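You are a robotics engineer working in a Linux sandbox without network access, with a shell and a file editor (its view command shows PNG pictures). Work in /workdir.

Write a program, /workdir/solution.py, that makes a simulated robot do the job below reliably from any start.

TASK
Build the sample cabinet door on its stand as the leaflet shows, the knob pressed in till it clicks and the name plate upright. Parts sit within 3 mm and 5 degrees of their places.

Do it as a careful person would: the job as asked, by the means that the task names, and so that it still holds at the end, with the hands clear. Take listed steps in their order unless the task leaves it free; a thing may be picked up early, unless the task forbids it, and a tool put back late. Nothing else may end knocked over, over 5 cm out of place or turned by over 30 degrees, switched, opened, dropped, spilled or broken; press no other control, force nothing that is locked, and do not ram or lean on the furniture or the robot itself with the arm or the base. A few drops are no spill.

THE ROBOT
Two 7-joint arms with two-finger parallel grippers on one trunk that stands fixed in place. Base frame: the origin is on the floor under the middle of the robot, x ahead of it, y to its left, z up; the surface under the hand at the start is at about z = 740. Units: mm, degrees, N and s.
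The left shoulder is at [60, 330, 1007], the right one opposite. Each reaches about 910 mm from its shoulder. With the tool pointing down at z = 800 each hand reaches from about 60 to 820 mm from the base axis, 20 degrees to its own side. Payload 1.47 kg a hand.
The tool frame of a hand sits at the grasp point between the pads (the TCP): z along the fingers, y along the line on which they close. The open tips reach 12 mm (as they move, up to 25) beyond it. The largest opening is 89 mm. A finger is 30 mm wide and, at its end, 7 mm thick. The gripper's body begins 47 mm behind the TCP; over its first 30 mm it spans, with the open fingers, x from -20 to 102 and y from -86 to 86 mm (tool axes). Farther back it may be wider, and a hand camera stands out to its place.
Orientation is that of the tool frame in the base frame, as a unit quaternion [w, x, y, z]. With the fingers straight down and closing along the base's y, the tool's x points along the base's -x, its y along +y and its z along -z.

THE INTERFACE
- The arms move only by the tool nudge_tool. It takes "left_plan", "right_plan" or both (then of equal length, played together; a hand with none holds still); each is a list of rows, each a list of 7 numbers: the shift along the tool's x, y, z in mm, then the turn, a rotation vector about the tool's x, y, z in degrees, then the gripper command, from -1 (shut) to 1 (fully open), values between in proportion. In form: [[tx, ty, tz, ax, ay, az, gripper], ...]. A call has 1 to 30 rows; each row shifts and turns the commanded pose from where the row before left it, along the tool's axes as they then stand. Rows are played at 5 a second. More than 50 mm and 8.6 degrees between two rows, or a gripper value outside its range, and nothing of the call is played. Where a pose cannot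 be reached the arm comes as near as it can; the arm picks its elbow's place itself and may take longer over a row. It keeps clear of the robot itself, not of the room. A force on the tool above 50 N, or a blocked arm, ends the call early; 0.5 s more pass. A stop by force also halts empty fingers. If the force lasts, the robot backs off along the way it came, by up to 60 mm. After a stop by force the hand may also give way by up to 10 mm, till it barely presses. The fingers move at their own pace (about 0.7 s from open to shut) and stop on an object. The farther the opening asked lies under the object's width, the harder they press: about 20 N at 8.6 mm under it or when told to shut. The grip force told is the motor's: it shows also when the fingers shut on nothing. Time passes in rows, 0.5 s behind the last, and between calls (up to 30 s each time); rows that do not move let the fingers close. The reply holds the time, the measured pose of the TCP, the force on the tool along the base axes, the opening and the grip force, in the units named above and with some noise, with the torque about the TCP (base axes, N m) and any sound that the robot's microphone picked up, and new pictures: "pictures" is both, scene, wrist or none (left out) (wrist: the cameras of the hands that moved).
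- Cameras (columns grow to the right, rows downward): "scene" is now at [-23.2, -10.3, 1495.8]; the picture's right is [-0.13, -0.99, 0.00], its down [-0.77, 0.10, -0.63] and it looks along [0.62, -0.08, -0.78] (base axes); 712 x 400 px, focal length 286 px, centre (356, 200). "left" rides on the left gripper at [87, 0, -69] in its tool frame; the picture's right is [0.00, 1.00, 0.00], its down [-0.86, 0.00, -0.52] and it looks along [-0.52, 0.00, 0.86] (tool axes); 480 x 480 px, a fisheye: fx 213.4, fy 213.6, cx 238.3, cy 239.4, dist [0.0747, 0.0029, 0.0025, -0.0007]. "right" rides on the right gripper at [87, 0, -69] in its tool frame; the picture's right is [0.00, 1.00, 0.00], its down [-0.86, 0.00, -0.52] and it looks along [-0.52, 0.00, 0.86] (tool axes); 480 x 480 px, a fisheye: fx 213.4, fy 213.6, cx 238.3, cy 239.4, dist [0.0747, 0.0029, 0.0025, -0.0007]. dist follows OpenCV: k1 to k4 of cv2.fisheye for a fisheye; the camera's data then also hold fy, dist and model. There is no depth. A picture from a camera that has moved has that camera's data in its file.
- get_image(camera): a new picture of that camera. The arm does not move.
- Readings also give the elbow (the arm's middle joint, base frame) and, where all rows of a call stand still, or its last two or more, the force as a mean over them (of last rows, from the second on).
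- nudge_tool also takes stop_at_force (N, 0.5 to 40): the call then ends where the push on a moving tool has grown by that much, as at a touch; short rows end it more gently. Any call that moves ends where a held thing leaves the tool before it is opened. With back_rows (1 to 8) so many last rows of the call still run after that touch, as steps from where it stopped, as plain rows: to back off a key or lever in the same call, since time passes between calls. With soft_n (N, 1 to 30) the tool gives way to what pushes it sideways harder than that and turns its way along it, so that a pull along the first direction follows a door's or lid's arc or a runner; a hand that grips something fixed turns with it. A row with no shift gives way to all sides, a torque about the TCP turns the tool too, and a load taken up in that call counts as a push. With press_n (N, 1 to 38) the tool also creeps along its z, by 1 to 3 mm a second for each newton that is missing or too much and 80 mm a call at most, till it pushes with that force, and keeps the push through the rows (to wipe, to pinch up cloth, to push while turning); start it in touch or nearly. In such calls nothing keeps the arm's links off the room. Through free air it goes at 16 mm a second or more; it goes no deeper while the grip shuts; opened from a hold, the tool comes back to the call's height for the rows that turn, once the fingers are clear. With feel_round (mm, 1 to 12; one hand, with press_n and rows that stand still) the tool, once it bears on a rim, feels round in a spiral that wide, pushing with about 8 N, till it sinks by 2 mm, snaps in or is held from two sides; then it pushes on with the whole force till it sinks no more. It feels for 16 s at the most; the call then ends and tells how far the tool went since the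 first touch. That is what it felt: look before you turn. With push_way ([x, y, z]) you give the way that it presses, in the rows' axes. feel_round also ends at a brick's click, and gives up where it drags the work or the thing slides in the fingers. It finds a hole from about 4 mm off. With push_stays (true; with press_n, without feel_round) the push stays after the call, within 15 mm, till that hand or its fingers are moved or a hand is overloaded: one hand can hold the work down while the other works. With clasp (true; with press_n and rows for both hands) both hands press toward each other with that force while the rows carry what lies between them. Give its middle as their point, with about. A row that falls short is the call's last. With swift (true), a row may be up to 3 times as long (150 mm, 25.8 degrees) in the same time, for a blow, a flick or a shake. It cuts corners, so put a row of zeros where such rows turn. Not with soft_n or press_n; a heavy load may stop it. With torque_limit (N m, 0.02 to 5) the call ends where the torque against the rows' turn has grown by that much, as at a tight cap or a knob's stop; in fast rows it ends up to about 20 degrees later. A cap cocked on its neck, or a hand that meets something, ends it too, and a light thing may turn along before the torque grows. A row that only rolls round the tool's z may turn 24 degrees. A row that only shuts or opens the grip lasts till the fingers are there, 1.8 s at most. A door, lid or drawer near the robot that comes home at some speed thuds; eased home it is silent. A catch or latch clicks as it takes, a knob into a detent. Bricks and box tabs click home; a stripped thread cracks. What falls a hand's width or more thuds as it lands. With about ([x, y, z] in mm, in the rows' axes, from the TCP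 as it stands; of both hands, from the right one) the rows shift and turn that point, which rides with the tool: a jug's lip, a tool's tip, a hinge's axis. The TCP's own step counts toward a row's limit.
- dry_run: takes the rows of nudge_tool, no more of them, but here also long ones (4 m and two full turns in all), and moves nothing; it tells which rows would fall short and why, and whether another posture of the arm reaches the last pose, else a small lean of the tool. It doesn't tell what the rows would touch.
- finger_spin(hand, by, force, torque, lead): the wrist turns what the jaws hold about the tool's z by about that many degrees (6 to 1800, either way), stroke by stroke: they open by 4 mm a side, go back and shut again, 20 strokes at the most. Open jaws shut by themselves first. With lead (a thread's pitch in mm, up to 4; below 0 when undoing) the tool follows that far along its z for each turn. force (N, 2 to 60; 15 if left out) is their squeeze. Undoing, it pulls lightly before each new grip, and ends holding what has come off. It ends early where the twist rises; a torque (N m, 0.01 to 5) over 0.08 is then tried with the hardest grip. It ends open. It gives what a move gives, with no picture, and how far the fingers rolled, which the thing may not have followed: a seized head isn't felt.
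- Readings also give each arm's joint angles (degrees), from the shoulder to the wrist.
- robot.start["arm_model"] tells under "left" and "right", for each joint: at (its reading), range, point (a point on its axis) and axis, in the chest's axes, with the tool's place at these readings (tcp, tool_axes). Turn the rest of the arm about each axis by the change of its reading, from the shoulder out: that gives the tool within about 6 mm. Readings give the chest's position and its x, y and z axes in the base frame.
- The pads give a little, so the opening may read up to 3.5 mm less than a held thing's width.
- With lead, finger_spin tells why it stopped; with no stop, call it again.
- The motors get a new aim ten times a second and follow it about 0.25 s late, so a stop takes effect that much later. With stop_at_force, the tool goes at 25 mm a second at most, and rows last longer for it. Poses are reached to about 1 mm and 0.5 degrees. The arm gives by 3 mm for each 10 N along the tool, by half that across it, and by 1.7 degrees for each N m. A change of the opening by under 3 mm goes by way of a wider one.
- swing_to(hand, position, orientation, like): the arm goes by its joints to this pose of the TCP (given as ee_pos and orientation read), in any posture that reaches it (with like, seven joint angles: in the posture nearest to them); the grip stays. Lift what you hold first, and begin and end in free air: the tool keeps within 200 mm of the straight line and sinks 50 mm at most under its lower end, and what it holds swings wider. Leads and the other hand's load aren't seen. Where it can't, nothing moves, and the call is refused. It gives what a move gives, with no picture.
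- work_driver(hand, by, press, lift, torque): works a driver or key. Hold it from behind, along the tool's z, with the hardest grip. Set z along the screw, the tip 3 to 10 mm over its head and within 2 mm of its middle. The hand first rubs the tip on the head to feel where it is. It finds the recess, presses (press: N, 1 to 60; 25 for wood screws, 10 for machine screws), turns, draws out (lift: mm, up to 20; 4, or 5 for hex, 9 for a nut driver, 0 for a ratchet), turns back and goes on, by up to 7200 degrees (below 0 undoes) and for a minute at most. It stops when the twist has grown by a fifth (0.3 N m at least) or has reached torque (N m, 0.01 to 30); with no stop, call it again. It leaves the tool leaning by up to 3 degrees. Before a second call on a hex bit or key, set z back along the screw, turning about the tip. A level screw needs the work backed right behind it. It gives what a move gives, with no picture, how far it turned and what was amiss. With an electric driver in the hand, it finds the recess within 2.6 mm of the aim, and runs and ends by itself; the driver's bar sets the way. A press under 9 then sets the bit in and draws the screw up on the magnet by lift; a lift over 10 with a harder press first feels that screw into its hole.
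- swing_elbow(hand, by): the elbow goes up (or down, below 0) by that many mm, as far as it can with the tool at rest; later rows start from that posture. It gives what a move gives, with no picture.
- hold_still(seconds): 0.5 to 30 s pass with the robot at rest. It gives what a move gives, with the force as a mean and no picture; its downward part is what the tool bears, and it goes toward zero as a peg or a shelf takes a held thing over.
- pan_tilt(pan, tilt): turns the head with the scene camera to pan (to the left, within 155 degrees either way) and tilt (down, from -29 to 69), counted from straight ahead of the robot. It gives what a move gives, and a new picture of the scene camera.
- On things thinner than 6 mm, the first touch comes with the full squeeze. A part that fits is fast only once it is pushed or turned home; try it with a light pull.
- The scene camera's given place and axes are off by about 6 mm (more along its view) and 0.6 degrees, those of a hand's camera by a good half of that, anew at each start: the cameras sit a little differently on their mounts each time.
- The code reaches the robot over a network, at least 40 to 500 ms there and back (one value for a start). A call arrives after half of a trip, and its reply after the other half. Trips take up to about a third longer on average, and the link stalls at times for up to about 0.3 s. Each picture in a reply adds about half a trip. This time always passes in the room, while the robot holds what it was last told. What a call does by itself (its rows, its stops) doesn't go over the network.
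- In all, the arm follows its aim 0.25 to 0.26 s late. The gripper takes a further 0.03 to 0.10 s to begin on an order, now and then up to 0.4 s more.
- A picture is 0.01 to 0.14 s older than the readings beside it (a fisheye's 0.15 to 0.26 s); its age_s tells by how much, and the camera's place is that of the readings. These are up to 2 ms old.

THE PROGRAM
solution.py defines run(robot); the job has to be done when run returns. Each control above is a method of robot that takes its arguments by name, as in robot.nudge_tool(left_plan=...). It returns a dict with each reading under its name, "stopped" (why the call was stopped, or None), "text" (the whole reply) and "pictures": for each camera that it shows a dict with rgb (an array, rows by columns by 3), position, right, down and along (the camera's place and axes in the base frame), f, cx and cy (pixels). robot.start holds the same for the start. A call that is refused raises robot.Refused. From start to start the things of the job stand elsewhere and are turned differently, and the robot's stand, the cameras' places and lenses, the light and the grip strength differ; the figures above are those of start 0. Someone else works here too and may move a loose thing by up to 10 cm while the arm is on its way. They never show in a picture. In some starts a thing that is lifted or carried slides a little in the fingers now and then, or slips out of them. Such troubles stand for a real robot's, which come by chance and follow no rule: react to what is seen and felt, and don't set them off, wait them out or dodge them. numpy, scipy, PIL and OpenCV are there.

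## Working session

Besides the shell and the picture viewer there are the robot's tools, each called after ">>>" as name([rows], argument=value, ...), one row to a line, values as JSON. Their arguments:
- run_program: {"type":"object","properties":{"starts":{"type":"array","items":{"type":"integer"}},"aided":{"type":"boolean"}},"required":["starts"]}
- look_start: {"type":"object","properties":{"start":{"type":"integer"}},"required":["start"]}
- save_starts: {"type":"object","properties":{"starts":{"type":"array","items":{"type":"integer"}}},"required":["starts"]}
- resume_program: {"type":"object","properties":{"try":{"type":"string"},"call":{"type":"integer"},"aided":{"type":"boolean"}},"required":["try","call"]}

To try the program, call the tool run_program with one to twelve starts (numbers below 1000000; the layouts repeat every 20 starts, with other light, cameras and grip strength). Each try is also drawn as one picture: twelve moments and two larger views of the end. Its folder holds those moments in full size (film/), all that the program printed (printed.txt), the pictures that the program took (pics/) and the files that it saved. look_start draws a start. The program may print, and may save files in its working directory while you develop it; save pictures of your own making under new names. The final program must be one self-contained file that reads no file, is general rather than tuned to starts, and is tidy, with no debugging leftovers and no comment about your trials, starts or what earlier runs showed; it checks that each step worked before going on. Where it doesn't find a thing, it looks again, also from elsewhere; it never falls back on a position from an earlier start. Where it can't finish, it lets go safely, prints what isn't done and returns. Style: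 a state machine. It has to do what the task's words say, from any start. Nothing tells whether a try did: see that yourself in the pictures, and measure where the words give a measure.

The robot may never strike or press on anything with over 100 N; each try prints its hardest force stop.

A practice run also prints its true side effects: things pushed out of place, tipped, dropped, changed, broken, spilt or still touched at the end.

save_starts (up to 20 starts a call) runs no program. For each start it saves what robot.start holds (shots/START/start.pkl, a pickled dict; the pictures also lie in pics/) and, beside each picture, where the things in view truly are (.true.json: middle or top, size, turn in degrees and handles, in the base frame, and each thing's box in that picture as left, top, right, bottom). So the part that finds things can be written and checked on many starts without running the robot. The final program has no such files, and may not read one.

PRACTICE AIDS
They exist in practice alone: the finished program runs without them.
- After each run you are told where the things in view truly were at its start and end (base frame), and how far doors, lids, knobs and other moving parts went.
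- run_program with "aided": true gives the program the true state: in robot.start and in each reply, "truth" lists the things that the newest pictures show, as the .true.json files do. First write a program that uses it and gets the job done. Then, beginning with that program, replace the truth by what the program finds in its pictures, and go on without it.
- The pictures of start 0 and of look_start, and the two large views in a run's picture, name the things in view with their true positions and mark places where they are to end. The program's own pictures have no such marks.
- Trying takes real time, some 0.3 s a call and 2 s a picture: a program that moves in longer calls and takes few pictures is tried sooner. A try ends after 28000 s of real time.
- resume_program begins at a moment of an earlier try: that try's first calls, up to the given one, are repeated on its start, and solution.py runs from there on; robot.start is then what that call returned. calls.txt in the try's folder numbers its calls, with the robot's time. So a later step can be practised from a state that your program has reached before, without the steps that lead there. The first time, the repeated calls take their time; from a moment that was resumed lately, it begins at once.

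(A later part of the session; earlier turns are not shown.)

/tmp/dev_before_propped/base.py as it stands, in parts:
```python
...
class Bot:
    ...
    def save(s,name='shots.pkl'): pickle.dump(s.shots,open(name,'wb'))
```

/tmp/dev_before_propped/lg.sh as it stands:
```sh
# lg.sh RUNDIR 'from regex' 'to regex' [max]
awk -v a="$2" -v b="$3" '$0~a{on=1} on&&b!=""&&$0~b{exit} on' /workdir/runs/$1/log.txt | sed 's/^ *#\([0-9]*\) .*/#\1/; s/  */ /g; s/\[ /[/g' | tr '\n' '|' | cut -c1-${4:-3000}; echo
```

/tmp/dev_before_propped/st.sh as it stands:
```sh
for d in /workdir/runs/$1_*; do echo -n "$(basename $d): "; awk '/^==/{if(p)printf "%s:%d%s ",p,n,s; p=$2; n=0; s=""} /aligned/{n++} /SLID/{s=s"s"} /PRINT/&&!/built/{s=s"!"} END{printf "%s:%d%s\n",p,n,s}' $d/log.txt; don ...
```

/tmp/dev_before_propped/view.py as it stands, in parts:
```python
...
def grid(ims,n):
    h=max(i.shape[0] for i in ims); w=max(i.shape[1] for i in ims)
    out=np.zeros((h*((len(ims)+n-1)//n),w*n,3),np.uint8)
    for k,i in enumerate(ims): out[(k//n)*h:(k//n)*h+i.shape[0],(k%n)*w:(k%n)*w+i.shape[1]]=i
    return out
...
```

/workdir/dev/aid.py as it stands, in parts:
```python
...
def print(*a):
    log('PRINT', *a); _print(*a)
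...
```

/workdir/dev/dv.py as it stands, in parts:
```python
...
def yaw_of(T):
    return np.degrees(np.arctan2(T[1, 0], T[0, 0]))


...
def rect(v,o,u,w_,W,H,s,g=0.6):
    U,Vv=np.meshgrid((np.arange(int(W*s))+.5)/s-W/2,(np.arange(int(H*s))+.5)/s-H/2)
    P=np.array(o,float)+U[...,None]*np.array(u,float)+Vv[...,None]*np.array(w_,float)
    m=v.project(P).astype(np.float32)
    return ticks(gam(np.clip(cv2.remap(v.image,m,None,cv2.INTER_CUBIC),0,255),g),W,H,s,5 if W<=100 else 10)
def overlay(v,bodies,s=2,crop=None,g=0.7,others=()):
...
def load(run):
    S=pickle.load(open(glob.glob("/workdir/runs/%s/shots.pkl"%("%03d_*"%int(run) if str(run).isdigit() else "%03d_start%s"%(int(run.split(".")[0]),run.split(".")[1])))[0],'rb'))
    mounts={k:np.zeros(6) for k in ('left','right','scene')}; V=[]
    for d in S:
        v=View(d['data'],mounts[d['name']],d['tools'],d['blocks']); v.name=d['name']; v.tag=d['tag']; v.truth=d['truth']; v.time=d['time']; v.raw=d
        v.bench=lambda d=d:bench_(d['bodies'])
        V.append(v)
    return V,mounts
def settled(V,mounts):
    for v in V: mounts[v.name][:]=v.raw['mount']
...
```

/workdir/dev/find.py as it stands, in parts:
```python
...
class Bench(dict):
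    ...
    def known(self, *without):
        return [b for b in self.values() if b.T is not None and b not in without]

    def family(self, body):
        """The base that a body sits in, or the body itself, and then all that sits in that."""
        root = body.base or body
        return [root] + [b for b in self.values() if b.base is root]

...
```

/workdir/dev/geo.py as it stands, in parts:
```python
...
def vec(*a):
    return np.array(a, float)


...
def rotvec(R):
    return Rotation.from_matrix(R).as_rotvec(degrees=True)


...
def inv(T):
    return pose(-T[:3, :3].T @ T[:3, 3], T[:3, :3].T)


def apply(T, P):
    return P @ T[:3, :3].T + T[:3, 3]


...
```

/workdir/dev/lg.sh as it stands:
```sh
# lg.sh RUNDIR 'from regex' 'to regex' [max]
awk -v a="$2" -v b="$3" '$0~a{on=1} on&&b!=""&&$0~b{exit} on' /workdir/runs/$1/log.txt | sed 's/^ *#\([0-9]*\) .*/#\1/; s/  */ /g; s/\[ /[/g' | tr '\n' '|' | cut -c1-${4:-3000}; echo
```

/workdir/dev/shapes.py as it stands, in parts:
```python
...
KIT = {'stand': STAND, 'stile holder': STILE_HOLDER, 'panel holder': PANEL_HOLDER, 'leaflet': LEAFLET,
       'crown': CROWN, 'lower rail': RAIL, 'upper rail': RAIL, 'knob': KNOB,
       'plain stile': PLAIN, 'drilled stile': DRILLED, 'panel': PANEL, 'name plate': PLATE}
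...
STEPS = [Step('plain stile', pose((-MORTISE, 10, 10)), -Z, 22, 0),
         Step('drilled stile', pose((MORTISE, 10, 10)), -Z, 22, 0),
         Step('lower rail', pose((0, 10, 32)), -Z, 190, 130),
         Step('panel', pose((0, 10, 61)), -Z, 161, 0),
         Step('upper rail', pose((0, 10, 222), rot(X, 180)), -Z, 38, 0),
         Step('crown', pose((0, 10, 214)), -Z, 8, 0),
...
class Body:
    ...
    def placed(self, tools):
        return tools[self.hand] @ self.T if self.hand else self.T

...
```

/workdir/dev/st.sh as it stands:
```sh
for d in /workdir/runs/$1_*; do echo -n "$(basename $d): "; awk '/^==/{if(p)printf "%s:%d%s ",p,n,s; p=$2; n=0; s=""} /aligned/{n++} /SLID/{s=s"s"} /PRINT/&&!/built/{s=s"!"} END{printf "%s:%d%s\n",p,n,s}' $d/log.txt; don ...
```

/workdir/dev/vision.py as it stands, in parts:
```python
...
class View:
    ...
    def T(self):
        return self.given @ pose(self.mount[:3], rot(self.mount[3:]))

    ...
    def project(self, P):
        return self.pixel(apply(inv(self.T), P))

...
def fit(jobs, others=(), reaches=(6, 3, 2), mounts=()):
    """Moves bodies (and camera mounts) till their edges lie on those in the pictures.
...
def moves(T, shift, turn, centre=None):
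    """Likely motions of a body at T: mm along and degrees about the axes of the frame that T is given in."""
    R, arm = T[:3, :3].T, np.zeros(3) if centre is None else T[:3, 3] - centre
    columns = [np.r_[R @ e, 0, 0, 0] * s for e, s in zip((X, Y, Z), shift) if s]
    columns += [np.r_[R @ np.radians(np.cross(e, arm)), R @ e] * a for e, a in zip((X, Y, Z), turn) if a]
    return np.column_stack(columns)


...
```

>>> run_program(starts=[60,61,62,63,64,65,66,67,68,69,70,71], aided=false)

```text
start 60: the program ran to its end; ended at 1108 s after 547 calls; force stops 0; side effects: none; picture: runs/038_start60/film.png
truly, at the start (base frame, mm): sample stand middle [575.0, -127.0, 756.0], turned -87.0 degrees; plain stile middle [635.0, 47.0, 854.0], turned -94.0 degrees; drilled stile middle [587.0, 117.0, 854.0], turned -94.0 degrees; door rail middle [469.0, -364.0, 759.0], turned 89.0 degrees; door rail middle [444.0, -54.0, 759.0], turned -96.0 degrees; door panel middle [651.0, -362.0, 814.0], turned -88.0 degrees; crown moulding middle [371.0, -55.0, 751.0], turned 96.0 degrees; name plate middle [576.0, -365.0, 773.0], turned -88.0 degrees; square knob middle [698.0, 2.0, 758.0], turned 64.0 degrees; stile holder middle [579.0, 84.0, 755.0], turned -94.0 degrees; slate strip middle [576.0, 237.0, 746.0], turned -87.0 degrees; panel holder middle [616.0, -363.0, 754.0], turned -88.0 degrees; amber strip middle [626.0, 237.0, 746.0], turned -94.0 degrees
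truly, at the end (base frame, mm): sample stand middle [575.0, -127.0, 756.0], turned -87.0 degrees; plain stile middle [581.0, -50.0, 856.0], turned -87.0 degrees; drilled stile middle [588.0, -202.0, 856.0], turned -88.0 degrees; door rail middle [585.0, -126.0, 791.0], turned 93.0 degrees; door rail middle [585.0, -126.0, 943.0], turned -87.0 degrees; door panel middle [585.0, -126.0, 867.0], turned -87.0 degrees; crown moulding middle [585.0, -127.0, 964.0], turned 93.0 degrees; name plate middle [533.0, -129.0, 775.0], turned -87.0 degrees; square knob middle [571.0, -208.0, 917.0], turned -88.0 degrees
The door is built.

start 61: the program ran to its end; ended at 1327 s after 830 calls; force stops 0; side effects: none; picture: runs/038_start61/film.png
truly, at the start (base frame, mm): sample stand middle [348.0, 147.0, 756.0], turned -98.0 degrees; plain stile middle [595.0, 36.0, 854.0], turned -102.0 degrees; drilled stile middle [556.0, 111.0, 854.0], turned -102.0 degrees; door rail middle [300.0, -314.0, 759.0], turned 0.0 degrees; door rail middle [390.0, -75.0, 759.0], turned -92.0 degrees; door panel middle [578.0, -307.0, 814.0], turned -108.0 degrees; crown moulding middle [295.0, -149.0, 751.0], turned -95.0 degrees; name plate middle [507.0, -284.0, 773.0], turned -108.0 degrees; square knob middle [512.0, -92.0, 758.0], turned 103.0 degrees; panel holder middle [545.0, -296.0, 754.0], turned -108.0 degrees; slate strip middle [476.0, 237.0, 746.0], turned -87.0 degrees; amber strip middle [526.0, 237.0, 746.0], turned -94.0 degrees; stile holder middle [545.0, 80.0, 755.0], turned -102.0 degrees; pearl strip middle [576.0, 237.0, 746.0], turned -88.0 degrees; black strip middle [491.0, 377.0, 746.0], turned -88.0 degrees; wick cup middle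 [516.0, -486.0, 769.0], turned -90.0 degrees
truly, at the end (base frame, mm): sample stand middle [348.0, 147.0, 756.0], turned -98.0 degrees; plain stile middle [368.0, 221.0, 856.0], turned -97.0 degrees; drilled stile middle [348.0, 70.0, 856.0], turned -97.0 degrees; door rail middle [358.0, 146.0, 791.0], turned -98.0 degrees; door rail middle [358.0, 146.0, 943.0], turned -98.0 degrees; door panel middle [358.0, 146.0, 867.0], turned -98.0 degrees; crown moulding middle [358.0, 145.0, 964.0], turned -97.0 degrees; name plate middle [306.0, 152.0, 775.0], turned -97.0 degrees; square knob middle [330.0, 67.0, 917.0], turned -90.0 degrees; wick cup middle [516.0, -486.0, 769.0], turned -90.0 degrees; black strip middle [491.0, 377.0, 746.0], turned -88.0 degrees
drilled stile: the part does not go in
drilled stile: the part does not go in
The door is built.

start 62: the program ran to its end; ended at 817 s after 439 calls; force stops 0; side effects: none; picture: runs/038_start62/film.png
truly, at the start (base frame, mm): sample stand middle [498.0, -82.0, 756.0], turned -91.0 degrees; plain stile middle [578.0, 124.0, 854.0], turned -96.0 degrees; drilled stile middle [532.0, 195.0, 854.0], turned -96.0 degrees; door rail middle [362.0, -290.0, 759.0], turned -84.0 degrees; door rail middle [351.0, -45.0, 759.0], turned -75.0 degrees; door panel middle [524.0, -297.0, 814.0], turned -84.0 degrees; crown moulding middle [276.0, -142.0, 751.0], turned -92.0 degrees; name plate middle [450.0, -305.0, 773.0], turned -84.0 degrees; square knob middle [397.0, 183.0, 758.0], turned 136.0 degrees; panel holder middle [489.0, -300.0, 754.0], turned -84.0 degrees; stile holder middle [523.0, 163.0, 755.0], turned -96.0 degrees; wick cup middle [516.0, -436.0, 769.0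], turned -90.0 degrees; slate strip middle [476.0, 287.0, 746.0], turned -87.0 degrees; leaflet middle [794.0, -131.0, 873.0], turned -95.0 degrees; amber strip middle [526.0, 287.0, 746.0], turned -94.0 degrees; basil pot middle [621.0, -436.0, 791.0], turned -90.0 degrees
truly, at the end (base frame, mm): sample stand middle [498.0, -82.0, 756.0], turned -91.0 degrees; plain stile middle [509.0, -6.0, 856.0], turned -91.0 degrees; drilled stile middle [506.0, -158.0, 856.0], turned -91.0 degrees; door rail middle [508.0, -82.0, 791.0], turned -91.0 degrees; door rail middle [508.0, -81.0, 943.0], turned -91.0 degrees; door panel middle [508.0, -82.0, 867.0], turned -91.0 degrees; crown moulding middle [508.0, -81.0, 964.0], turned -91.0 degrees; name plate middle [456.0, -81.0, 775.0], turned -91.0 degrees; square knob middle [489.0, -162.0, 917.0], turned 89.0 degrees; wick cup middle [516.0, -436.0, 769.0], turned -90.0 degrees; black strip middle [491.0, 427.0, 746.0], turned -88.0 degrees; wick cup middle [516.0, -518.0, 769.0], turned -90.0 degrees
The door is built.

start 63: the program ran to its end; ended at 1169 s after 546 calls; force stops 0; side effects: none; picture: runs/038_start63/film.png
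truly, at the start (base frame, mm): sample stand middle [479.0, -129.0, 756.0], turned -99.0 degrees; plain stile middle [603.0, 66.0, 854.0], turned -91.0 degrees; drilled stile middle [552.0, 133.0, 854.0], turned -91.0 degrees; door rail middle [289.0, 45.0, 759.0], turned 103.0 degrees; door rail middle [365.0, -83.0, 759.0], turned -88.0 degrees; door panel middle [488.0, -356.0, 814.0], turned -96.0 degrees; crown moulding middle [274.0, -172.0, 751.0], turned 106.0 degrees; name plate middle [413.0, -349.0, 773.0], turned -96.0 degrees; square knob middle [392.0, 49.0, 758.0], turned -84.0 degrees; panel holder middle [453.0, -353.0, 754.0], turned -96.0 degrees; wick cup middle [516.0, -486.0, 769.0], turned -90.0 degrees; basil pot middle [621.0, -486.0, 791.0], turned -90.0 degrees; wick cup middle [516.0, -568.0, 769.0], turned -90.0 degrees; stile holder middle [546.0, 100.0, 755.0], turned -91.0 degrees; chives pot middle [621.0, -568.0, 793.0], turned -10.0 degrees; slate strip middle [476.0, 237.0, 746.0], turned -87.0 degrees
truly, at the end (base frame, mm): sample stand middle [479.0, -129.0, 756.0], turned -99.0 degrees; plain stile middle [501.0, -55.0, 856.0], turned -99.0 degrees; drilled stile middle [477.0, -205.0, 856.0], turned -99.0 degrees; door rail middle [489.0, -130.0, 791.0], turned 81.0 degrees; door rail middle [489.0, -130.0, 943.0], turned -99.0 degrees; door panel middle [489.0, -129.0, 867.0], turned -99.0 degrees; crown moulding middle [489.0, -131.0, 964.0], turned 81.0 degrees; name plate middle [438.0, -122.0, 775.0], turned -99.0 degrees; square knob middle [459.0, -207.0, 917.0], turned -106.0 degrees; panel holder middle [453.0, -353.0, 754.0], turned -96.0 degrees; wick cup middle [516.0, -486.0, 769.0], turned -90.0 degrees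; black strip middle [491.0, 377.0, 746.0], turned -88.0 degrees
crown: the fingers met something
The door is built.

start 64: the program ran to its end; ended at 1016 s after 522 calls; force stops 0; side effects: none; picture: runs/038_start64/film.png
truly, at the start (base frame, mm): sample stand middle [531.0, -161.0, 756.0], turned -91.0 degrees; plain stile middle [625.0, 30.0, 854.0], turned -85.0 degrees; drilled stile middle [567.0, 91.0, 854.0], turned -85.0 degrees; door rail middle [420.0, 72.0, 759.0], turned 99.0 degrees; door rail middle [409.0, -130.0, 759.0], turned -95.0 degrees; door panel middle [527.0, -399.0, 814.0], turned -92.0 degrees; crown moulding middle [336.0, -300.0, 751.0], turned -89.0 degrees; name plate middle [452.0, -396.0, 773.0], turned -92.0 degrees; square knob middle [428.0, -262.0, 758.0], turned -160.0 degrees; stile holder middle [565.0, 58.0, 755.0], turned -85.0 degrees; slate strip middle [526.0, 187.0, 746.0], turned -87.0 degrees; panel holder middle [492.0, -397.0, 754.0], turned -92.0 degrees; amber strip middle [576.0, 187.0, 746.0], turned -94.0 degrees; wick cup middle [566.0, -536.0, 769.0], turned -90.0 degrees; pearl strip middle [626.0, 187.0, 746.0], turned -88.0 degrees; black strip middle [541.0, 327.0, 746.0], turned -88.0 degrees
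truly, at the end (base frame, mm): sample stand middle [531.0, -161.0, 756.0], turned -91.0 degrees; plain stile middle [543.0, -85.0, 856.0], turned -91.0 degrees; drilled stile middle [540.0, -237.0, 856.0], turned -91.0 degrees; door rail middle [542.0, -161.0, 791.0], turned 89.0 degrees; door rail middle [542.0, -161.0, 943.0], turned -91.0 degrees; door panel middle [542.0, -162.0, 867.0], turned -91.0 degrees; crown moulding middle [541.0, -161.0, 964.0], turned -91.0 degrees; name plate middle [490.0, -161.0, 775.0], turned -90.0 degrees; square knob middle [523.0, -242.0, 917.0], turned 89.0 degrees; panel holder middle [492.0, -398.0, 754.0], turned -92.0 degrees
The door is built.

start 65: the program ran to its end; ended at 1038 s after 510 calls; force stops 0; side effects: none; picture: runs/038_start65/film.png
truly, at the start (base frame, mm): sample stand middle [525.0, -122.0, 756.0], turned 100.0 degrees; plain stile middle [558.0, 88.0, 854.0], turned -90.0 degrees; drilled stile middle [505.0, 154.0, 854.0], turned -90.0 degrees; door rail middle [333.0, -301.0, 759.0], turned 77.0 degrees; door rail middle [367.0, -105.0, 759.0], turned -93.0 degrees; door panel middle [594.0, -350.0, 814.0], turned -78.0 degrees; crown moulding middle [261.0, -116.0, 751.0], turned -92.0 degrees; name plate middle [520.0, -365.0, 773.0], turned -78.0 degrees; square knob middle [361.0, -2.0, 758.0], turned -137.0 degrees; stile holder middle [500.0, 121.0, 755.0], turned -90.0 degrees; slate strip middle [476.0, 237.0, 746.0], turned -87.0 degrees; amber strip middle [526.0, 237.0, 746.0], turned -94.0 degrees; pearl strip middle [576.0, 237.0, 746.0], turned -88.0 degrees
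truly, at the end (base frame, mm): sample stand middle [525.0, -122.0, 756.0], turned 100.0 degrees; plain stile middle [528.0, -198.0, 856.0], turned 100.0 degrees; drilled stile middle [502.0, -48.0, 856.0], turned 99.0 degrees; door rail middle [515.0, -123.0, 791.0], turned 100.0 degrees; door rail middle [515.0, -123.0, 943.0], turned -80.0 degrees; door panel middle [515.0, -122.0, 867.0], turned -80.0 degrees; crown moulding middle [515.0, -123.0, 964.0], turned -80.0 degrees; name plate middle [566.0, -114.0, 775.0], turned 100.0 degrees; square knob middle [518.0, -40.0, 917.0], turned 99.0 degrees; wick cup middle [516.0, -486.0, 769.0], turned -90.0 degrees; black strip middle [491.0, 377.0, 746.0], turned -88.0 degrees
The door is built.

start 66: the program ran to its end; ended at 944 s after 516 calls; force stops 0; side effects: none; picture: runs/038_start66/film.png
truly, at the start (base frame, mm): 
truly, at the end (base frame, mm): sample stand middle [531.0, -37.0, 756.0], turned -94.0 degrees; plain stile middle [546.0, 39.0, 856.0], turned -94.0 degrees; drilled stile middle [535.0, -113.0, 856.0], turned -94.0 degrees; door rail middle [541.0, -37.0, 791.0], turned 86.0 degrees; door rail middle [541.0, -37.0, 943.0], turned -94.0 degrees; door panel middle [541.0, -37.0, 867.0], turned -94.0 degrees; crown moulding middle [541.0, -38.0, 964.0], turned -94.0 degrees; name plate middle [489.0, -33.0, 775.0], turned -94.0 degrees; square knob middle [518.0, -117.0, 917.0], turned -98.0 degrees
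panel: the part sticks in its joint
The door is built.

start 67: the program ran to its end; ended at 971 s after 511 calls; force stops 0; side effects: none; picture: runs/038_start67/film.png
truly, at the start (base frame, mm): sample stand middle [541.0, -93.0, 756.0], turned 91.0 degrees; plain stile middle [641.0, 98.0, 854.0], turned -100.0 degrees; drilled stile middle [601.0, 173.0, 854.0], turned -100.0 degrees; door rail middle [379.0, 170.0, 759.0], turned -171.0 degrees; door rail middle [423.0, -33.0, 759.0], turned -87.0 degrees; door panel middle [465.0, -307.0, 814.0], turned -87.0 degrees; crown moulding middle [291.0, -146.0, 751.0], turned -85.0 degrees; name plate middle [390.0, -311.0, 773.0], turned -87.0 degrees; square knob middle [333.0, 88.0, 758.0], turned 120.0 degrees; panel holder middle [430.0, -309.0, 754.0], turned -87.0 degrees; wick cup middle [566.0, -436.0, 769.0], turned -90.0 degrees; slate strip middle [526.0, 287.0, 746.0], turned -87.0 degrees; stile holder middle [590.0, 141.0, 755.0], turned -100.0 degrees; amber strip middle [576.0, 287.0, 746.0], turned -94.0 degrees; basil pot middle [671.0, -436.0, 791.0], turned -90.0 degrees
truly, at the end (base frame, mm): sample stand middle [541.0, -93.0, 756.0], turned 91.0 degrees; plain stile middle [532.0, -169.0, 856.0], turned 91.0 degrees; drilled stile middle [530.0, -17.0, 856.0], turned 91.0 degrees; door rail middle [531.0, -93.0, 791.0], turned -89.0 degrees; door rail middle [531.0, -93.0, 943.0], turned -89.0 degrees; door panel middle [531.0, -93.0, 867.0], turned -89.0 degrees; crown moulding middle [531.0, -93.0, 964.0], turned -89.0 degrees; name plate middle [583.0, -92.0, 775.0], turned 91.0 degrees; square knob middle [547.0, -11.0, 917.0], turned -92.0 degrees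; panel holder middle [430.0, -309.0, 754.0], turned -87.0 degrees
The door is built.

start 68: the program ran to its end; ended at 949 s after 516 calls; force stops 0; side effects: none; picture: runs/038_start68/film.png
truly, at the start (base frame, mm): sample stand middle [523.0, -32.0, 756.0], turned -91.0 degrees; plain stile middle [562.0, 146.0, 854.0], turned -103.0 degrees; drilled stile middle [525.0, 222.0, 854.0], turned -103.0 degrees; door rail middle [412.0, -265.0, 759.0], turned 8.0 degrees; door rail middle [411.0, 1.0, 759.0], turned -91.0 degrees; door panel middle [597.0, -268.0, 814.0], turned -91.0 degrees; crown moulding middle [314.0, -49.0, 751.0], turned 77.0 degrees; name plate middle [522.0, -267.0, 773.0], turned -91.0 degrees; square knob middle [664.0, -44.0, 758.0], turned -9.0 degrees; stile holder middle [513.0, 191.0, 755.0], turned -103.0 degrees; slate strip middle [526.0, 337.0, 746.0], turned -87.0 degrees; amber strip middle [576.0, 337.0, 746.0], turned -94.0 degrees; panel holder middle [562.0, -267.0, 754.0], turned -91.0 degrees; pearl strip middle [626.0, 337.0, 746.0], turned -88.0 degrees
truly, at the end (base frame, mm): sample stand middle [523.0, -32.0, 756.0], turned -91.0 degrees; plain stile middle [534.0, 44.0, 856.0], turned -90.0 degrees; drilled stile middle [532.0, -109.0, 856.0], turned -91.0 degrees; door rail middle [534.0, -32.0, 791.0], turned -91.0 degrees; door rail middle [533.0, -32.0, 943.0], turned -90.0 degrees; door panel middle [533.0, -33.0, 867.0], turned -90.0 degrees; crown moulding middle [533.0, -32.0, 964.0], turned 89.0 degrees; name plate middle [481.0, -32.0, 775.0], turned -90.0 degrees; square knob middle [515.0, -113.0, 917.0], turned 89.0 degrees
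lower rail: the right hand lost its load
The door is built.

start 69: the program ran to its end; ended at 1036 s after 487 calls; force stops 0; side effects: none; picture: runs/038_start69/film.png
truly, at the start (base frame, mm): sample stand middle [539.0, -229.0, 756.0], turned 90.0 degrees; plain stile middle [650.0, -36.0, 854.0], turned -98.0 degrees; drilled stile middle [607.0, 38.0, 854.0], turned -98.0 degrees; door rail middle [433.0, -436.0, 759.0], turned -85.0 degrees; door rail middle [426.0, -145.0, 759.0], turned -92.0 degrees; door panel middle [616.0, -463.0, 814.0], turned -97.0 degrees; crown moulding middle [345.0, -243.0, 751.0], turned -97.0 degrees; name plate middle [542.0, -454.0, 773.0], turned -97.0 degrees; square knob middle [656.0, -182.0, 758.0], turned 88.0 degrees; slate strip middle [526.0, 137.0, 746.0], turned -87.0 degrees; amber strip middle [576.0, 137.0, 746.0], turned -94.0 degrees; stile holder middle [597.0, 6.0, 755.0], turned -98.0 degrees; pearl strip middle [626.0, 137.0, 746.0], turned -88.0 degrees; panel holder middle [581.0, -459.0, 754.0], turned -97.0 degrees; black strip middle [541.0, 277.0, 746.0], turned -88.0 degrees; square stone tile middle [691.0, 137.0, 746.0], turned -96.0 degrees
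truly, at the end (base frame, mm): sample stand middle [539.0, -229.0, 756.0], turned 90.0 degrees; plain stile middle [530.0, -306.0, 856.0], turned 90.0 degrees; drilled stile middle [529.0, -153.0, 856.0], turned 90.0 degrees; door rail middle [529.0, -230.0, 791.0], turned -90.0 degrees; door rail middle [529.0, -229.0, 943.0], turned -90.0 degrees; door panel middle [529.0, -230.0, 867.0], turned -90.0 degrees; crown moulding middle [529.0, -229.0, 964.0], turned -89.0 degrees; square knob middle [546.0, -148.0, 917.0], turned 99.0 degrees
The door is built.

start 70: the program ran to its end; ended at 971 s after 496 calls; force stops 0; side effects: none; picture: runs/038_start70/film.png
truly, at the start (base frame, mm): sample stand middle [469.0, -124.0, 756.0], turned -94.0 degrees; plain stile middle [534.0, 57.0, 854.0], turned -98.0 degrees; drilled stile middle [491.0, 129.0, 854.0], turned -98.0 degrees; door rail middle [414.0, -364.0, 759.0], turned -109.0 degrees; door rail middle [364.0, -96.0, 759.0], turned -96.0 degrees; door panel middle [584.0, -343.0, 814.0], turned -87.0 degrees; crown moulding middle [304.0, -155.0, 751.0], turned -88.0 degrees; name plate middle [509.0, -348.0, 773.0], turned -87.0 degrees; square knob middle [280.0, 37.0, 758.0], turned -29.0 degrees; panel holder middle [549.0, -345.0, 754.0], turned -87.0 degrees; wick cup middle [516.0, -486.0, 769.0], turned -90.0 degrees; stile holder middle [481.0, 97.0, 755.0], turned -98.0 degrees; basil pot middle [621.0, -486.0, 791.0], turned -90.0 degrees; slate strip middle [476.0, 237.0, 746.0], turned -87.0 degrees; wick cup middle [516.0, -568.0, 769.0], turned -90.0 degrees; amber strip middle [526.0, 237.0, 746.0], turned -94.0 degrees
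truly, at the end (base frame, mm): sample stand middle [469.0, -124.0, 756.0], turned -94.0 degrees; plain stile middle [483.0, -48.0, 856.0], turned -93.0 degrees; drilled stile middle [474.0, -200.0, 856.0], turned -94.0 degrees; door rail middle [479.0, -124.0, 791.0], turned -94.0 degrees; door rail middle [479.0, -124.0, 943.0], turned -93.0 degrees; door panel middle [479.0, -123.0, 867.0], turned -94.0 degrees; crown moulding middle [479.0, -125.0, 964.0], turned -94.0 degrees; name plate middle [427.0, -121.0, 775.0], turned -94.0 degrees; square knob middle [457.0, -204.0, 917.0], turned 86.0 degrees; wick cup middle [516.0, -486.0, 769.0], turned -90.0 degrees; black strip middle [491.0, 377.0, 746.0], turned -88.0 degrees
The door is built.

start 71: the program ran to its end; ended at 929 s after 494 calls; force stops 0; side effects: none; picture: runs/038_start71/film.png
truly, at the start (base frame, mm): sample stand middle [538.0, -181.0, 756.0], turned -91.0 degrees; plain stile middle [653.0, -2.0, 854.0], turned -89.0 degrees; drilled stile middle [599.0, 63.0, 854.0], turned -89.0 degrees; door rail middle [419.0, -10.0, 759.0], turned 3.0 degrees; door rail middle [418.0, -116.0, 759.0], turned -89.0 degrees; door panel middle [566.0, -411.0, 814.0], turned -90.0 degrees; crown moulding middle [328.0, -193.0, 751.0], turned -87.0 degrees; name plate middle [491.0, -410.0, 773.0], turned -90.0 degrees; square knob middle [467.0, 134.0, 750.0], turned 37.0 degrees; amber strip middle [471.0, 202.0, 746.0], turned -83.0 degrees; slate strip middle [526.0, 187.0, 746.0], turned -87.0 degrees; panel holder middle [531.0, -410.0, 754.0], turned -90.0 degrees; stile holder middle [595.0, 30.0, 755.0], turned -89.0 degrees; pearl strip middle [626.0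, 187.0, 746.0], turned -88.0 degrees; black strip middle [541.0, 327.0, 746.0], turned -88.0 degrees; wick cup middle [566.0, -536.0, 769.0], turned -90.0 degrees
truly, at the end (base frame, mm): sample stand middle [538.0, -181.0, 756.0], turned -91.0 degrees; plain stile middle [548.0, -105.0, 856.0], turned -90.0 degrees; drilled stile middle [546.0, -257.0, 856.0], turned -91.0 degrees; door rail middle [548.0, -181.0, 791.0], turned -91.0 degrees; door rail middle [548.0, -180.0, 943.0], turned -91.0 degrees; door panel middle [548.0, -182.0, 867.0], turned -91.0 degrees; crown moulding middle [548.0, -181.0, 964.0], turned -91.0 degrees; name plate middle [496.0, -181.0, 775.0], turned -91.0 degrees; square knob middle [529.0, -262.0, 917.0], turned 89.0 degrees
The door is built.
```

```bash
cd /workdir/dev; sh st.sh 038; cat > t32.py <<'E'
# the knob's roll in the picture taken after it was let go
from dv import *
ims=[]
for run in sys.argv[1:]:
    V,m=load(run); settled(V,m)
    k=max(k for k,v in enumerate(V) if 'verify' in v.tag and not v.bench()['knob'].base and v.bench()['crown'].base)
    v=V[k]; B=v.bench(); S=B['stand'].T; b=B['knob']; b.T=S@STEPS[6].seat; T0=b.T; st=B['drilled stile']
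    fit([(b,[v],moves(inv(S)@b.T,(2,0.5,2),(0,8,0),(inv(S)@b.T)[:3,3]))],B.known(b),(5,3,2,2))
    print(run,k,'roll',rotvec((inv(T0)@b.T)[:3,:3]).round(1),(inv(S)@b.T-inv(S)@T0)[:3,3].round(1),'%.2f'%b.support)
    ims.append(rect(v,apply(T0,vec(0,0,37)),S[:3,0],-Z,50,50,5,0.45))
save('/workdir/v.png',grid(ims,5))
E
python3 t32.py 38.60 38.61 38.62 38.63 38.64 38.65 38.66 38.67 38.68 38.69 38.70 38.71 37.46 37.41
```

```text
038_start60: plain:1s drilled:3s lower:1 panel:1 upper:1s crown:1s knob:11 name:1
038_start61: plain:5 drilled:49!! lower:1 panel:1 upper:1 crown:1 knob:4 name:1
038_start62: plain:1 drilled:2 lower:1 panel:1 upper:1s crown:1 knob:1 name:1
038_start63: plain:2 drilled:5 lower:1s panel:1s upper:1 crown:0! crown:4 knob:3 name:1
038_start64: plain:1 drilled:2 lower:1 panel:1 upper:1 crown:1s knob:8 name:1s
038_start65: knob:0 plain:1s drilled:5 lower:1 panel:1s upper:1 crown:1 knob:1 name:1
038_start66: plain:1 drilled:7 lower:1 panel:2!s upper:1 crown:1 knob:1 name:1
038_start67: knob:0 plain:2ss drilled:1 lower:1 panel:1 upper:1 crown:1 knob:1 name:1
038_start68: plain:2 drilled:2 lower:0! lower:1 panel:1 upper:1 crown:1s knob:1 name:1
038_start69: knob:0 plain:1 drilled:2s lower:1 panel:1 upper:1 crown:1 knob:1 name:1
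038_start70: plain:2 drilled:5 lower:1 panel:1 upper:1 crown:1 knob:2 name:2
038_start71: knob:0 plain:5 drilled:1 lower:1 panel:1 upper:1 crown:1 knob:1 name:1
38.60 77 roll [-0.   0.  -0.4] [ 0.2 -0.1  0.2] 0.78
38.61 102 roll [ 0.  -0.   0.2] [ 0.2 -0.2  0.2] 0.79
38.62 75 roll [-0. -0.  0.] [ 0.5 -0.3  0.3] 0.75
38.63 83 roll [-0.  -0.  -0.5] [ 0.7 -0.4 -0.3] 0.79
38.64 76 roll [-0.   0.  -0.2] [ 0.5 -0.2 -0.2] 0.85
38.65 83 roll [-0.  -0.  -1.1] [ 0.  -0.3  0.6] 0.79
38.66 81 roll [-0.  -0.  -0.2] [ 0.5 -0.4 -0.3] 0.83
38.67 81 roll [0.  0.  0.7] [-0.9  0.2  0.3] 0.62
38.68 87 roll [ 0.   0.  -0.3] [-0.7 -0.2  0.4] 0.79
38.69 81 roll [-0.   0.   0.5] [ 0.4 -0.3 -0. ] 0.84
38.70 77 roll [ 0.  -0.  -0.1] [ 1.5 -0.4  1. ] 0.78
38.71 83 roll [ 0.  -0.  -0.5] [ 0.5 -0.1  0.8] 0.78
37.46 77 roll [ 0.   0.  -0.4] [ 0.7 -0.3 -0.5] 0.75
37.41 79 roll [0. 0. 1.] [ 0.1 -0.2  0.3] 0.84
```

View /workdir/v.png

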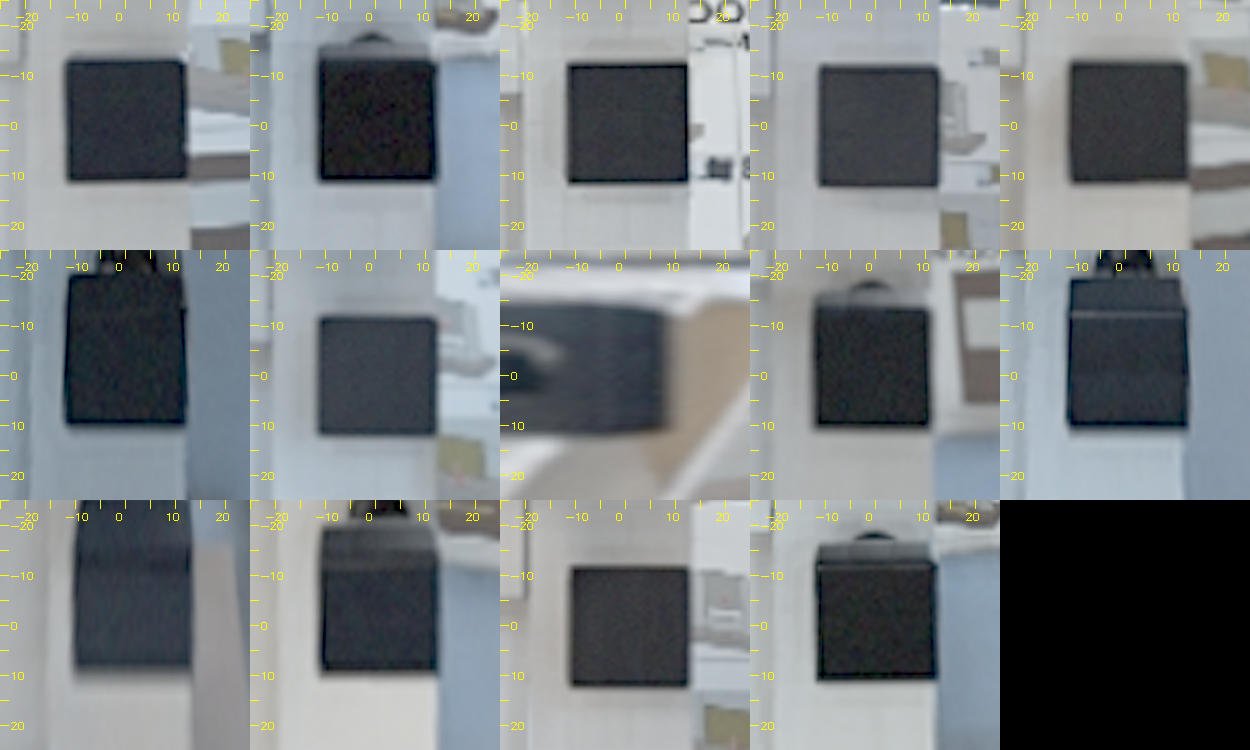

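```bash
cd /workdir/dev; sh lg.sh 038_start61 '== drilled' '== lower' 9000 | sed 's/\] \[[^|]*|/]|/g' | cut -c1-5500; echo; sh lg.sh 038_start66 '== panel' '== upper' 2500; echo;  sh lg.sh 038_start63 '== crown' '== knob' 2500
```

```text
== drilled stile left 19 2.07 lean [0.3 0.3] 0.0 22 fence 2 t 285.3|#26| seen 0.15 0.42 0.92 218.98|#27| seen 0.33 0.18 0.88 253.16| free [-0.04, -0.07, 0.2]| grip 18.7 28.2| grip 18.7 27.9|#28|#29| held [-0.9 -0.1 0. ]|#30|#31| held [-1.4 0.1 0.1]| door [2.8 0.3] -0.06 0.64 149.96|#32|#33| held [-1.2 0.2 0.2]| door [0.4 0. ] 0.05 0.67 152.71| aligned [-1. 1.6 25. ]| entered [-1.2 1.2 22.1]| aligned [-0.2 0.4 24.9]| entered [0.5 0.3 22. ]|#34|#35| held [-1.4 0.2 -0.1]| aligned [-0.1 1.2 25.5]| entered [-0.7 0.6 21.9]| aligned [1.5 -0.6 25. ]| entered [0.8 -1.3 22.1]| aligned [-1.6 -0.3 24.3]| entered [-0.8 0.7 22.3]| aligned [0.5 0.8 25. ]| entered [0.8 -0. 22.1]| aligned [-1.9 -1. 25.2]| entered [-2.1 -1. 22.1]| aligned [-1.7 1.5 24.4]| entered [-2. 1.6 22.3]|#36|#37| held [-1.1 0.1 0.3]| aligned [2.3 -0.9 25.3]| entered [2. -0.8 21.8]| aligned [-1.3 -0.8 25.2]| entered [-1.4 -0.6 21.7]| aligned [0.7 1.2 25.1]| entered [0.7 2.2 21.7]| aligned [0.3 -1.4 24.6]| entered [0.3 -1.4 21.8]| aligned [-1.2 0.6 25. ]| entered [-1.3 0.9 21.6]| aligned [1.6 -0.2 24.7]| entered [1.7 0.1 21.6]|#38|#39| held [-1.1 0.1 0.5]| aligned [-1.7 -1.5 24.8]| entered [-2.5 -0.5 21. ]| aligned [0.9 0.1 24.9]| entered [1.9 0.7 21.4]| aligned [1.6 -2.2 26. ]| entered [2. -2.1 21.5]| aligned [-3. -1.2 25. ]| entered [-2.9 -0.7 20.6]| aligned [0.7 0.6 25.2]| entered [1.3 0.1 21.5]| aligned [0.7 -1.9 24.8]| entered [1.2 -1.1 21.4]|PRINT drilled stile: the part does not go in|#40|#41| held [-1.2 -0.1 0.5]| door [0.2 0.2] -0.09 0.63 149.99|#42|#43| held [-1.2 0.2 0.1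]| door [-0. -0.4] 0.03 0.67 149.76| aligned [1.4 -0.9 24.3]| entered [1.2 -0.8 21.8]| aligned [1.7 -0.9 25.6]| entered [1. -0.4 21.9]|#44|#45| held [-1.1 -0.2 0.5]| aligned [1.4 1.6 25.6]| entered [1.4 2.1 21.5]| aligned [0.7 -0.4 24.1]| entered [-0.1 -0.4 21.3]| aligned [-0.2 0.8 25.1]| entered [-0.5 -0. 21.5]| aligned [1.8 0.6 25.9]| entered [1.2 0.3 21.4]| aligned [-1.1 -1.2 24.2]| entered [-1.6 -0.8 21.4]| aligned [-0.1 2.2 25.3]| entered [0.1 2.1 21.4]|#46|#47| held [-1.1 -0.1 0.3]| aligned [1.3 -2.3 24.9]| entered [0.9 -2.8 21.6]| aligned [-2. 1. 24.5]| entered [-2.3 1.8 21.6]| aligned [2.1 -0. 25.5]| entered [2.6 0.5 21.7]| aligned [-1.5 -2.2 24.9]| entered [-1.7 -1.3 21.7]| aligned [-0.4 2.8 25.4]| entered [0.1 3.6 21.9]| aligned [2.3 -1.1 25.1]| entered [2.5 -1.8 21.6]|#48|#49| held [-1.3 0.2 0.5]| aligned [-3. -0.1 24.5]| entered [-2.4 0.2 21.5]| aligned [2.2 2.8 24.9]| entered [2.7 1.9 21.5]| aligned [0.1 -3.2 24.9]| entered [0.5 -3.3 21.5]| aligned [-1.9 2.1 25. ]| entered [-1.4 1.9 21.4]| aligned [3.2 -0.7 25. ]| entered [4. -0.3 21.5]| aligned [-2.9 -1.6 24.6]| entered [-2.3 -1.3 21.6]|PRINT drilled stile: the part does not go in|#50|#51| held [-1.1 0.1 0.5]| door [-0.3 0.1] 0.07 0.56 148.54|#52|#53| held [-1. 0.1 0.6]| door [0.4 0.1] -0.07 0.67 148.46| aligned [-0.8 -0.7 25.2]| entered [-0.2 -0.1 21.4]| aligned [1. -1.2 25. ]| entered [1.3 -0.1 21.4]|#54|#55| held [-1.1 -0. 0.4]| aligned [-2.2 1.6 24.5]| entered [-0.8 1. 21.5]| aligned [0.5 -1.2 24.5]| entered [1.8 -1.2 21.6]| aligned [-2.1 1.1 25.1]| entered [-2.2 1.2 21.6]| aligned [3.5 -0.2 24.9]| entered [3.5 -0.3 21.4]| aligned [-2.7 0.3 24.7]| entered [-2.7 0.3 21.5]| aligned [4.2 -0.8 24.7]| entered [4.7 -0.2 21.7]|#56|#57| held [-1. 0. 0.4]| aligned [-4.2 -0.3 24.9]| entered [-4.3 -0.3 13.3]| on [-4.8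 -0.4 -0.4]| pressed [-4.3 0.4 -0.5]|#58| sits 3.23 0.43 0.89 93.55|


== panel right 6 3.29 lean [15. 15.] 0.0 161 fence 2 t 446.6|#44| seen 0.61 0.16 0.87 265.7|#45| seen 0.44 0.08 0.78 238.63| free [-0.26, 0.1, -0.19]| grip 6.0 26.7| grip 6.0 27.5|#46|#47| held [-0.6 0.1 -0.1] [0.1 0. -0. ] 0.79 76.19 76.19 |#48|#49| held [-0.3 -0.1 1.5] [0.6 0.8 0.1] 0.62 72.8 72.8 | door [0.5 -0.4] 0.16 0.71 171.75|#50|#51| held [-0.1 -0.1 0.9] [0.8 1. 0.1] 0.76 87.09 87.09 | door [-0.5 -0.1] -0.14 0.71 180.68| aligned [0.6 1. 164.2] [-0.8, -0.2, -0.4]| entered [-0.2 0.8 150.8] [-0.5, 0.0, -1.3]| on [-0.7 -0.4 70.3] [-0.4, -0.3, -0.2]| on [-1. -0.1 3.2] [-0.7, -0.4, 0.3]| on [-1.2 0.1 3.1] [-0.4, -1.8, 3.7]| pressed [-1.1 0.8 3.1] [-1.9, -3.9, 10.2]|PRINT panel: the part sticks in its joint|#52|#53| held [-0.1 0. 3.5] [-0.1 1.2 0.1] 0.73 76.7 83.32 SLID| held [0. 0.2 0.3] [-0.6 -0. -0. ] 0.72 98.65 98.65 | door [0.4 0.1] 0.01 0.68 170.14|#54|#55| held [-0.1 -0.2 0.1] [0.1 0. 0.1] 0.77 105.09 105.09 | door [-0.2 -0.1] -0.02 0.71 204.56| aligned [0.8 -0.3 163.4] [0.7, 0.5, -0.6]| entered [0.7 -0.5 150.4] [0.5, -0.4, -0.7]| on [-0.1 0. 70.5] [0.6, 0.0, 0.1]| on [-0.6 -0.3 0.2] [1.2, -0.9, 2.1]| pressed [-1. 0.3 0.4] [-1.0, -2.9, 11.1]|#56| sits 0.65 0.14 0.82 60.0|


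== crown right 45 5.39 lean [0.3 0.3] 0.0 8 fence 2 t 770.7|#62| seen 1.96 0.19 0.79 121.34| touch [0.2, 0.6, 1.8] [0.4 0.2 13.2]|PRINT crown: the fingers met something|#63|#64|== crown right 45 11.15 lean [0.3 0.3] 0.0 8 fence 2 t 811.9|#65| seen 1.22 0.02 0.83 120.92|#66| seen 0.24 0.17 0.73 97.71| free [-0.18, 0.04, 0.2]| grip 45.0 25.8| grip 45.0 25.5|#67|#68| held [0.7 -0.4 1.6] [-0.1 -0.4 0.4] 0.94 97.31 97.31 |#69|#70| held [0.4 -0.7 0.9] [0.3 -0.5 0.3] 0.87 117.93 117.93 |#71| door [-0.8 0.6] -0.74 0.77 423.15|#72|#73| held [0.3 -0.5 1.1] [0.2 -0.4 0.4] 0.87 117.63 117.63 | door [-0. -0.] -0.03 0.79 467.14| aligned [0.4 0.1 11.3] [-1.3, -0.8, -0.4]| entered [0.3 -0.1 6.1] [-0.1, 0.4, 0.4]| aligned [-0.9 -0.1 10.6] [-1.0, -0.2, -1.5]| entered [-0.9 -0.1 7.1] [-0.1, 0.4, -0.7]|#74|#75| held [0.3 -0.6 1.3] [0.2 -0.6 0.4] 0.87 117.27 117.27 | aligned [1. 0.6 11.6] [0.3, -0.6, -0.9]| entered [-0.7 -0.1 6.7] [-0.1, -0.7, -0.4]| aligned [-0.5 -0.5 10.9] [0.0, 0.5, -1.6]| entered [0. -0.1 -0.8] [-0.3, -0.3, -0.4]| pressed [-0.6 1.6 -2.3] [-1.1, -1.6, 11.0]|#76| sits 2.14 0.65 0.89 121.16|
```

```bash
cd /workdir/dev; cat sh.py; sh lg.sh 038_start61 '== plain' '== drilled' 9000 | sed 's/\] \[[^|]*|/]|/g' | cut -c1-1500; cat > t33.py <<'E'
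from dv import *
V,m=load(sys.argv[1]); settled(V,m); print(m); ims=[]
for k in map(int,sys.argv[3:]):
    v=V[k]; B=v.bench(); b=B[[n for n in KIT if n.startswith(sys.argv[2])][0]]; S=B['stand']
    print(k,v.name,S.T[:3,3],yaw_of(S.T),'cam in stand',apply(inv(S.T),v.T[:3,3]))
    s=5; im=overlay(v,[b]+B.family(S),s,None,0.6); c=((v.project(b.placed(v.tools)[:3,3][None])[0]+.5)*s).astype(int); c=np.clip(c,310,np.array(im.shape[1::-1])-310)
    ims.append(im[c[1]-310:c[1]+310,c[0]-310:c[0]+310])
save('/workdir/v.png',grid(ims,2))
E
python3 t33.py 38.61 drilled 32 36 37 58
```

```text
from dv import *
run=sys.argv[1]; V,m=load(run); ims=[]; crop=int(os.environ.get('CROP',0)); s=float(os.environ.get('S',1))
for a in sys.argv[2:]:
    k,*names=a.split(':'); k=int(k); v=V[k]; settled(V,m); B=V[min(k+1,len(V)-1)].bench()
    bs=[b for n,b in B.items() if b.T is not None and any(x in n for x in names)]
    im=overlay(v,bs,s,crop or None,others=B.known()) if bs else overlay(v,[],s)
    cv2.putText(im,str(k),(4,16),0,0.5,(255,255,0)); ims.append(im)
save('/workdir/v.png',grid(ims,int(os.environ.get('C',3))))
== plain stile left 19 4.41 lean [0.3 0.3] 0.0 22 fence 2 t 150.2|#15| seen 0.49 0.05 0.75 294.94|#16| seen 0.59 0.42 0.77 324.08| free [0.08, -0.05, -0.01]| grip 18.8 27.6| grip 18.8 28.0|#17|#18| held [0. -0. 0.5]|#19|#20| held [0.1 -0. 0.2]| door [0.5 -0.5] 0.07 0.68 222.98|#21|#22| held [-0.3 -0. 0.1]| door [-0.1 0.3] -0.03 0.59 225.55| aligned [1.1 0.3 26.1]| entered [-0.3 -0.6 20.6]| aligned [0.2 -0. 24.2]| entered [0. -0.1 20.5]|#23|#24| held [-0.1 -0.1 0.1]| aligned [1.6 0. 25.6]| entered [1.7 0.6 21.8]| aligned [0.9 -0.4 24.6]| entered [0.6 -0.6 21. ]| aligned [-0.3 -0.1 25.7]| entered [-1. 0.9 12.3]| on [-1. 1.3 0.5]| pressed [-1.1 2.1 -0.1]|#25| sits 1.0 0.17 0.79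 136.04|

{'left': array([-1.49, -0.24, -0.37, -0.16, -0.15,  0.16]), 'right': array([ 2.61,  1.46, -1.7 , -0.28, -0.04,  0.25]), 'scene': array([ 1.1 ,  2.76,  0.3 , -0.24,  0.26, -0.11])}
32 left [347.47 143.72 740.  ] -97.7945131182664 cam in stand [163.27  12.92 309.59]
36 left [347.44 143.36 740.  ] -97.74850520122699 cam in stand [163.3   15.05 305.59]
37 scene [347.44 143.36 740.  ] -97.74850520122699 cam in stand [ 201.58 -351.53  750.24]
58 left [347.48 143.16 740.  ] -97.80480355683507 cam in stand [156.07   9.83 339.6 ]
```

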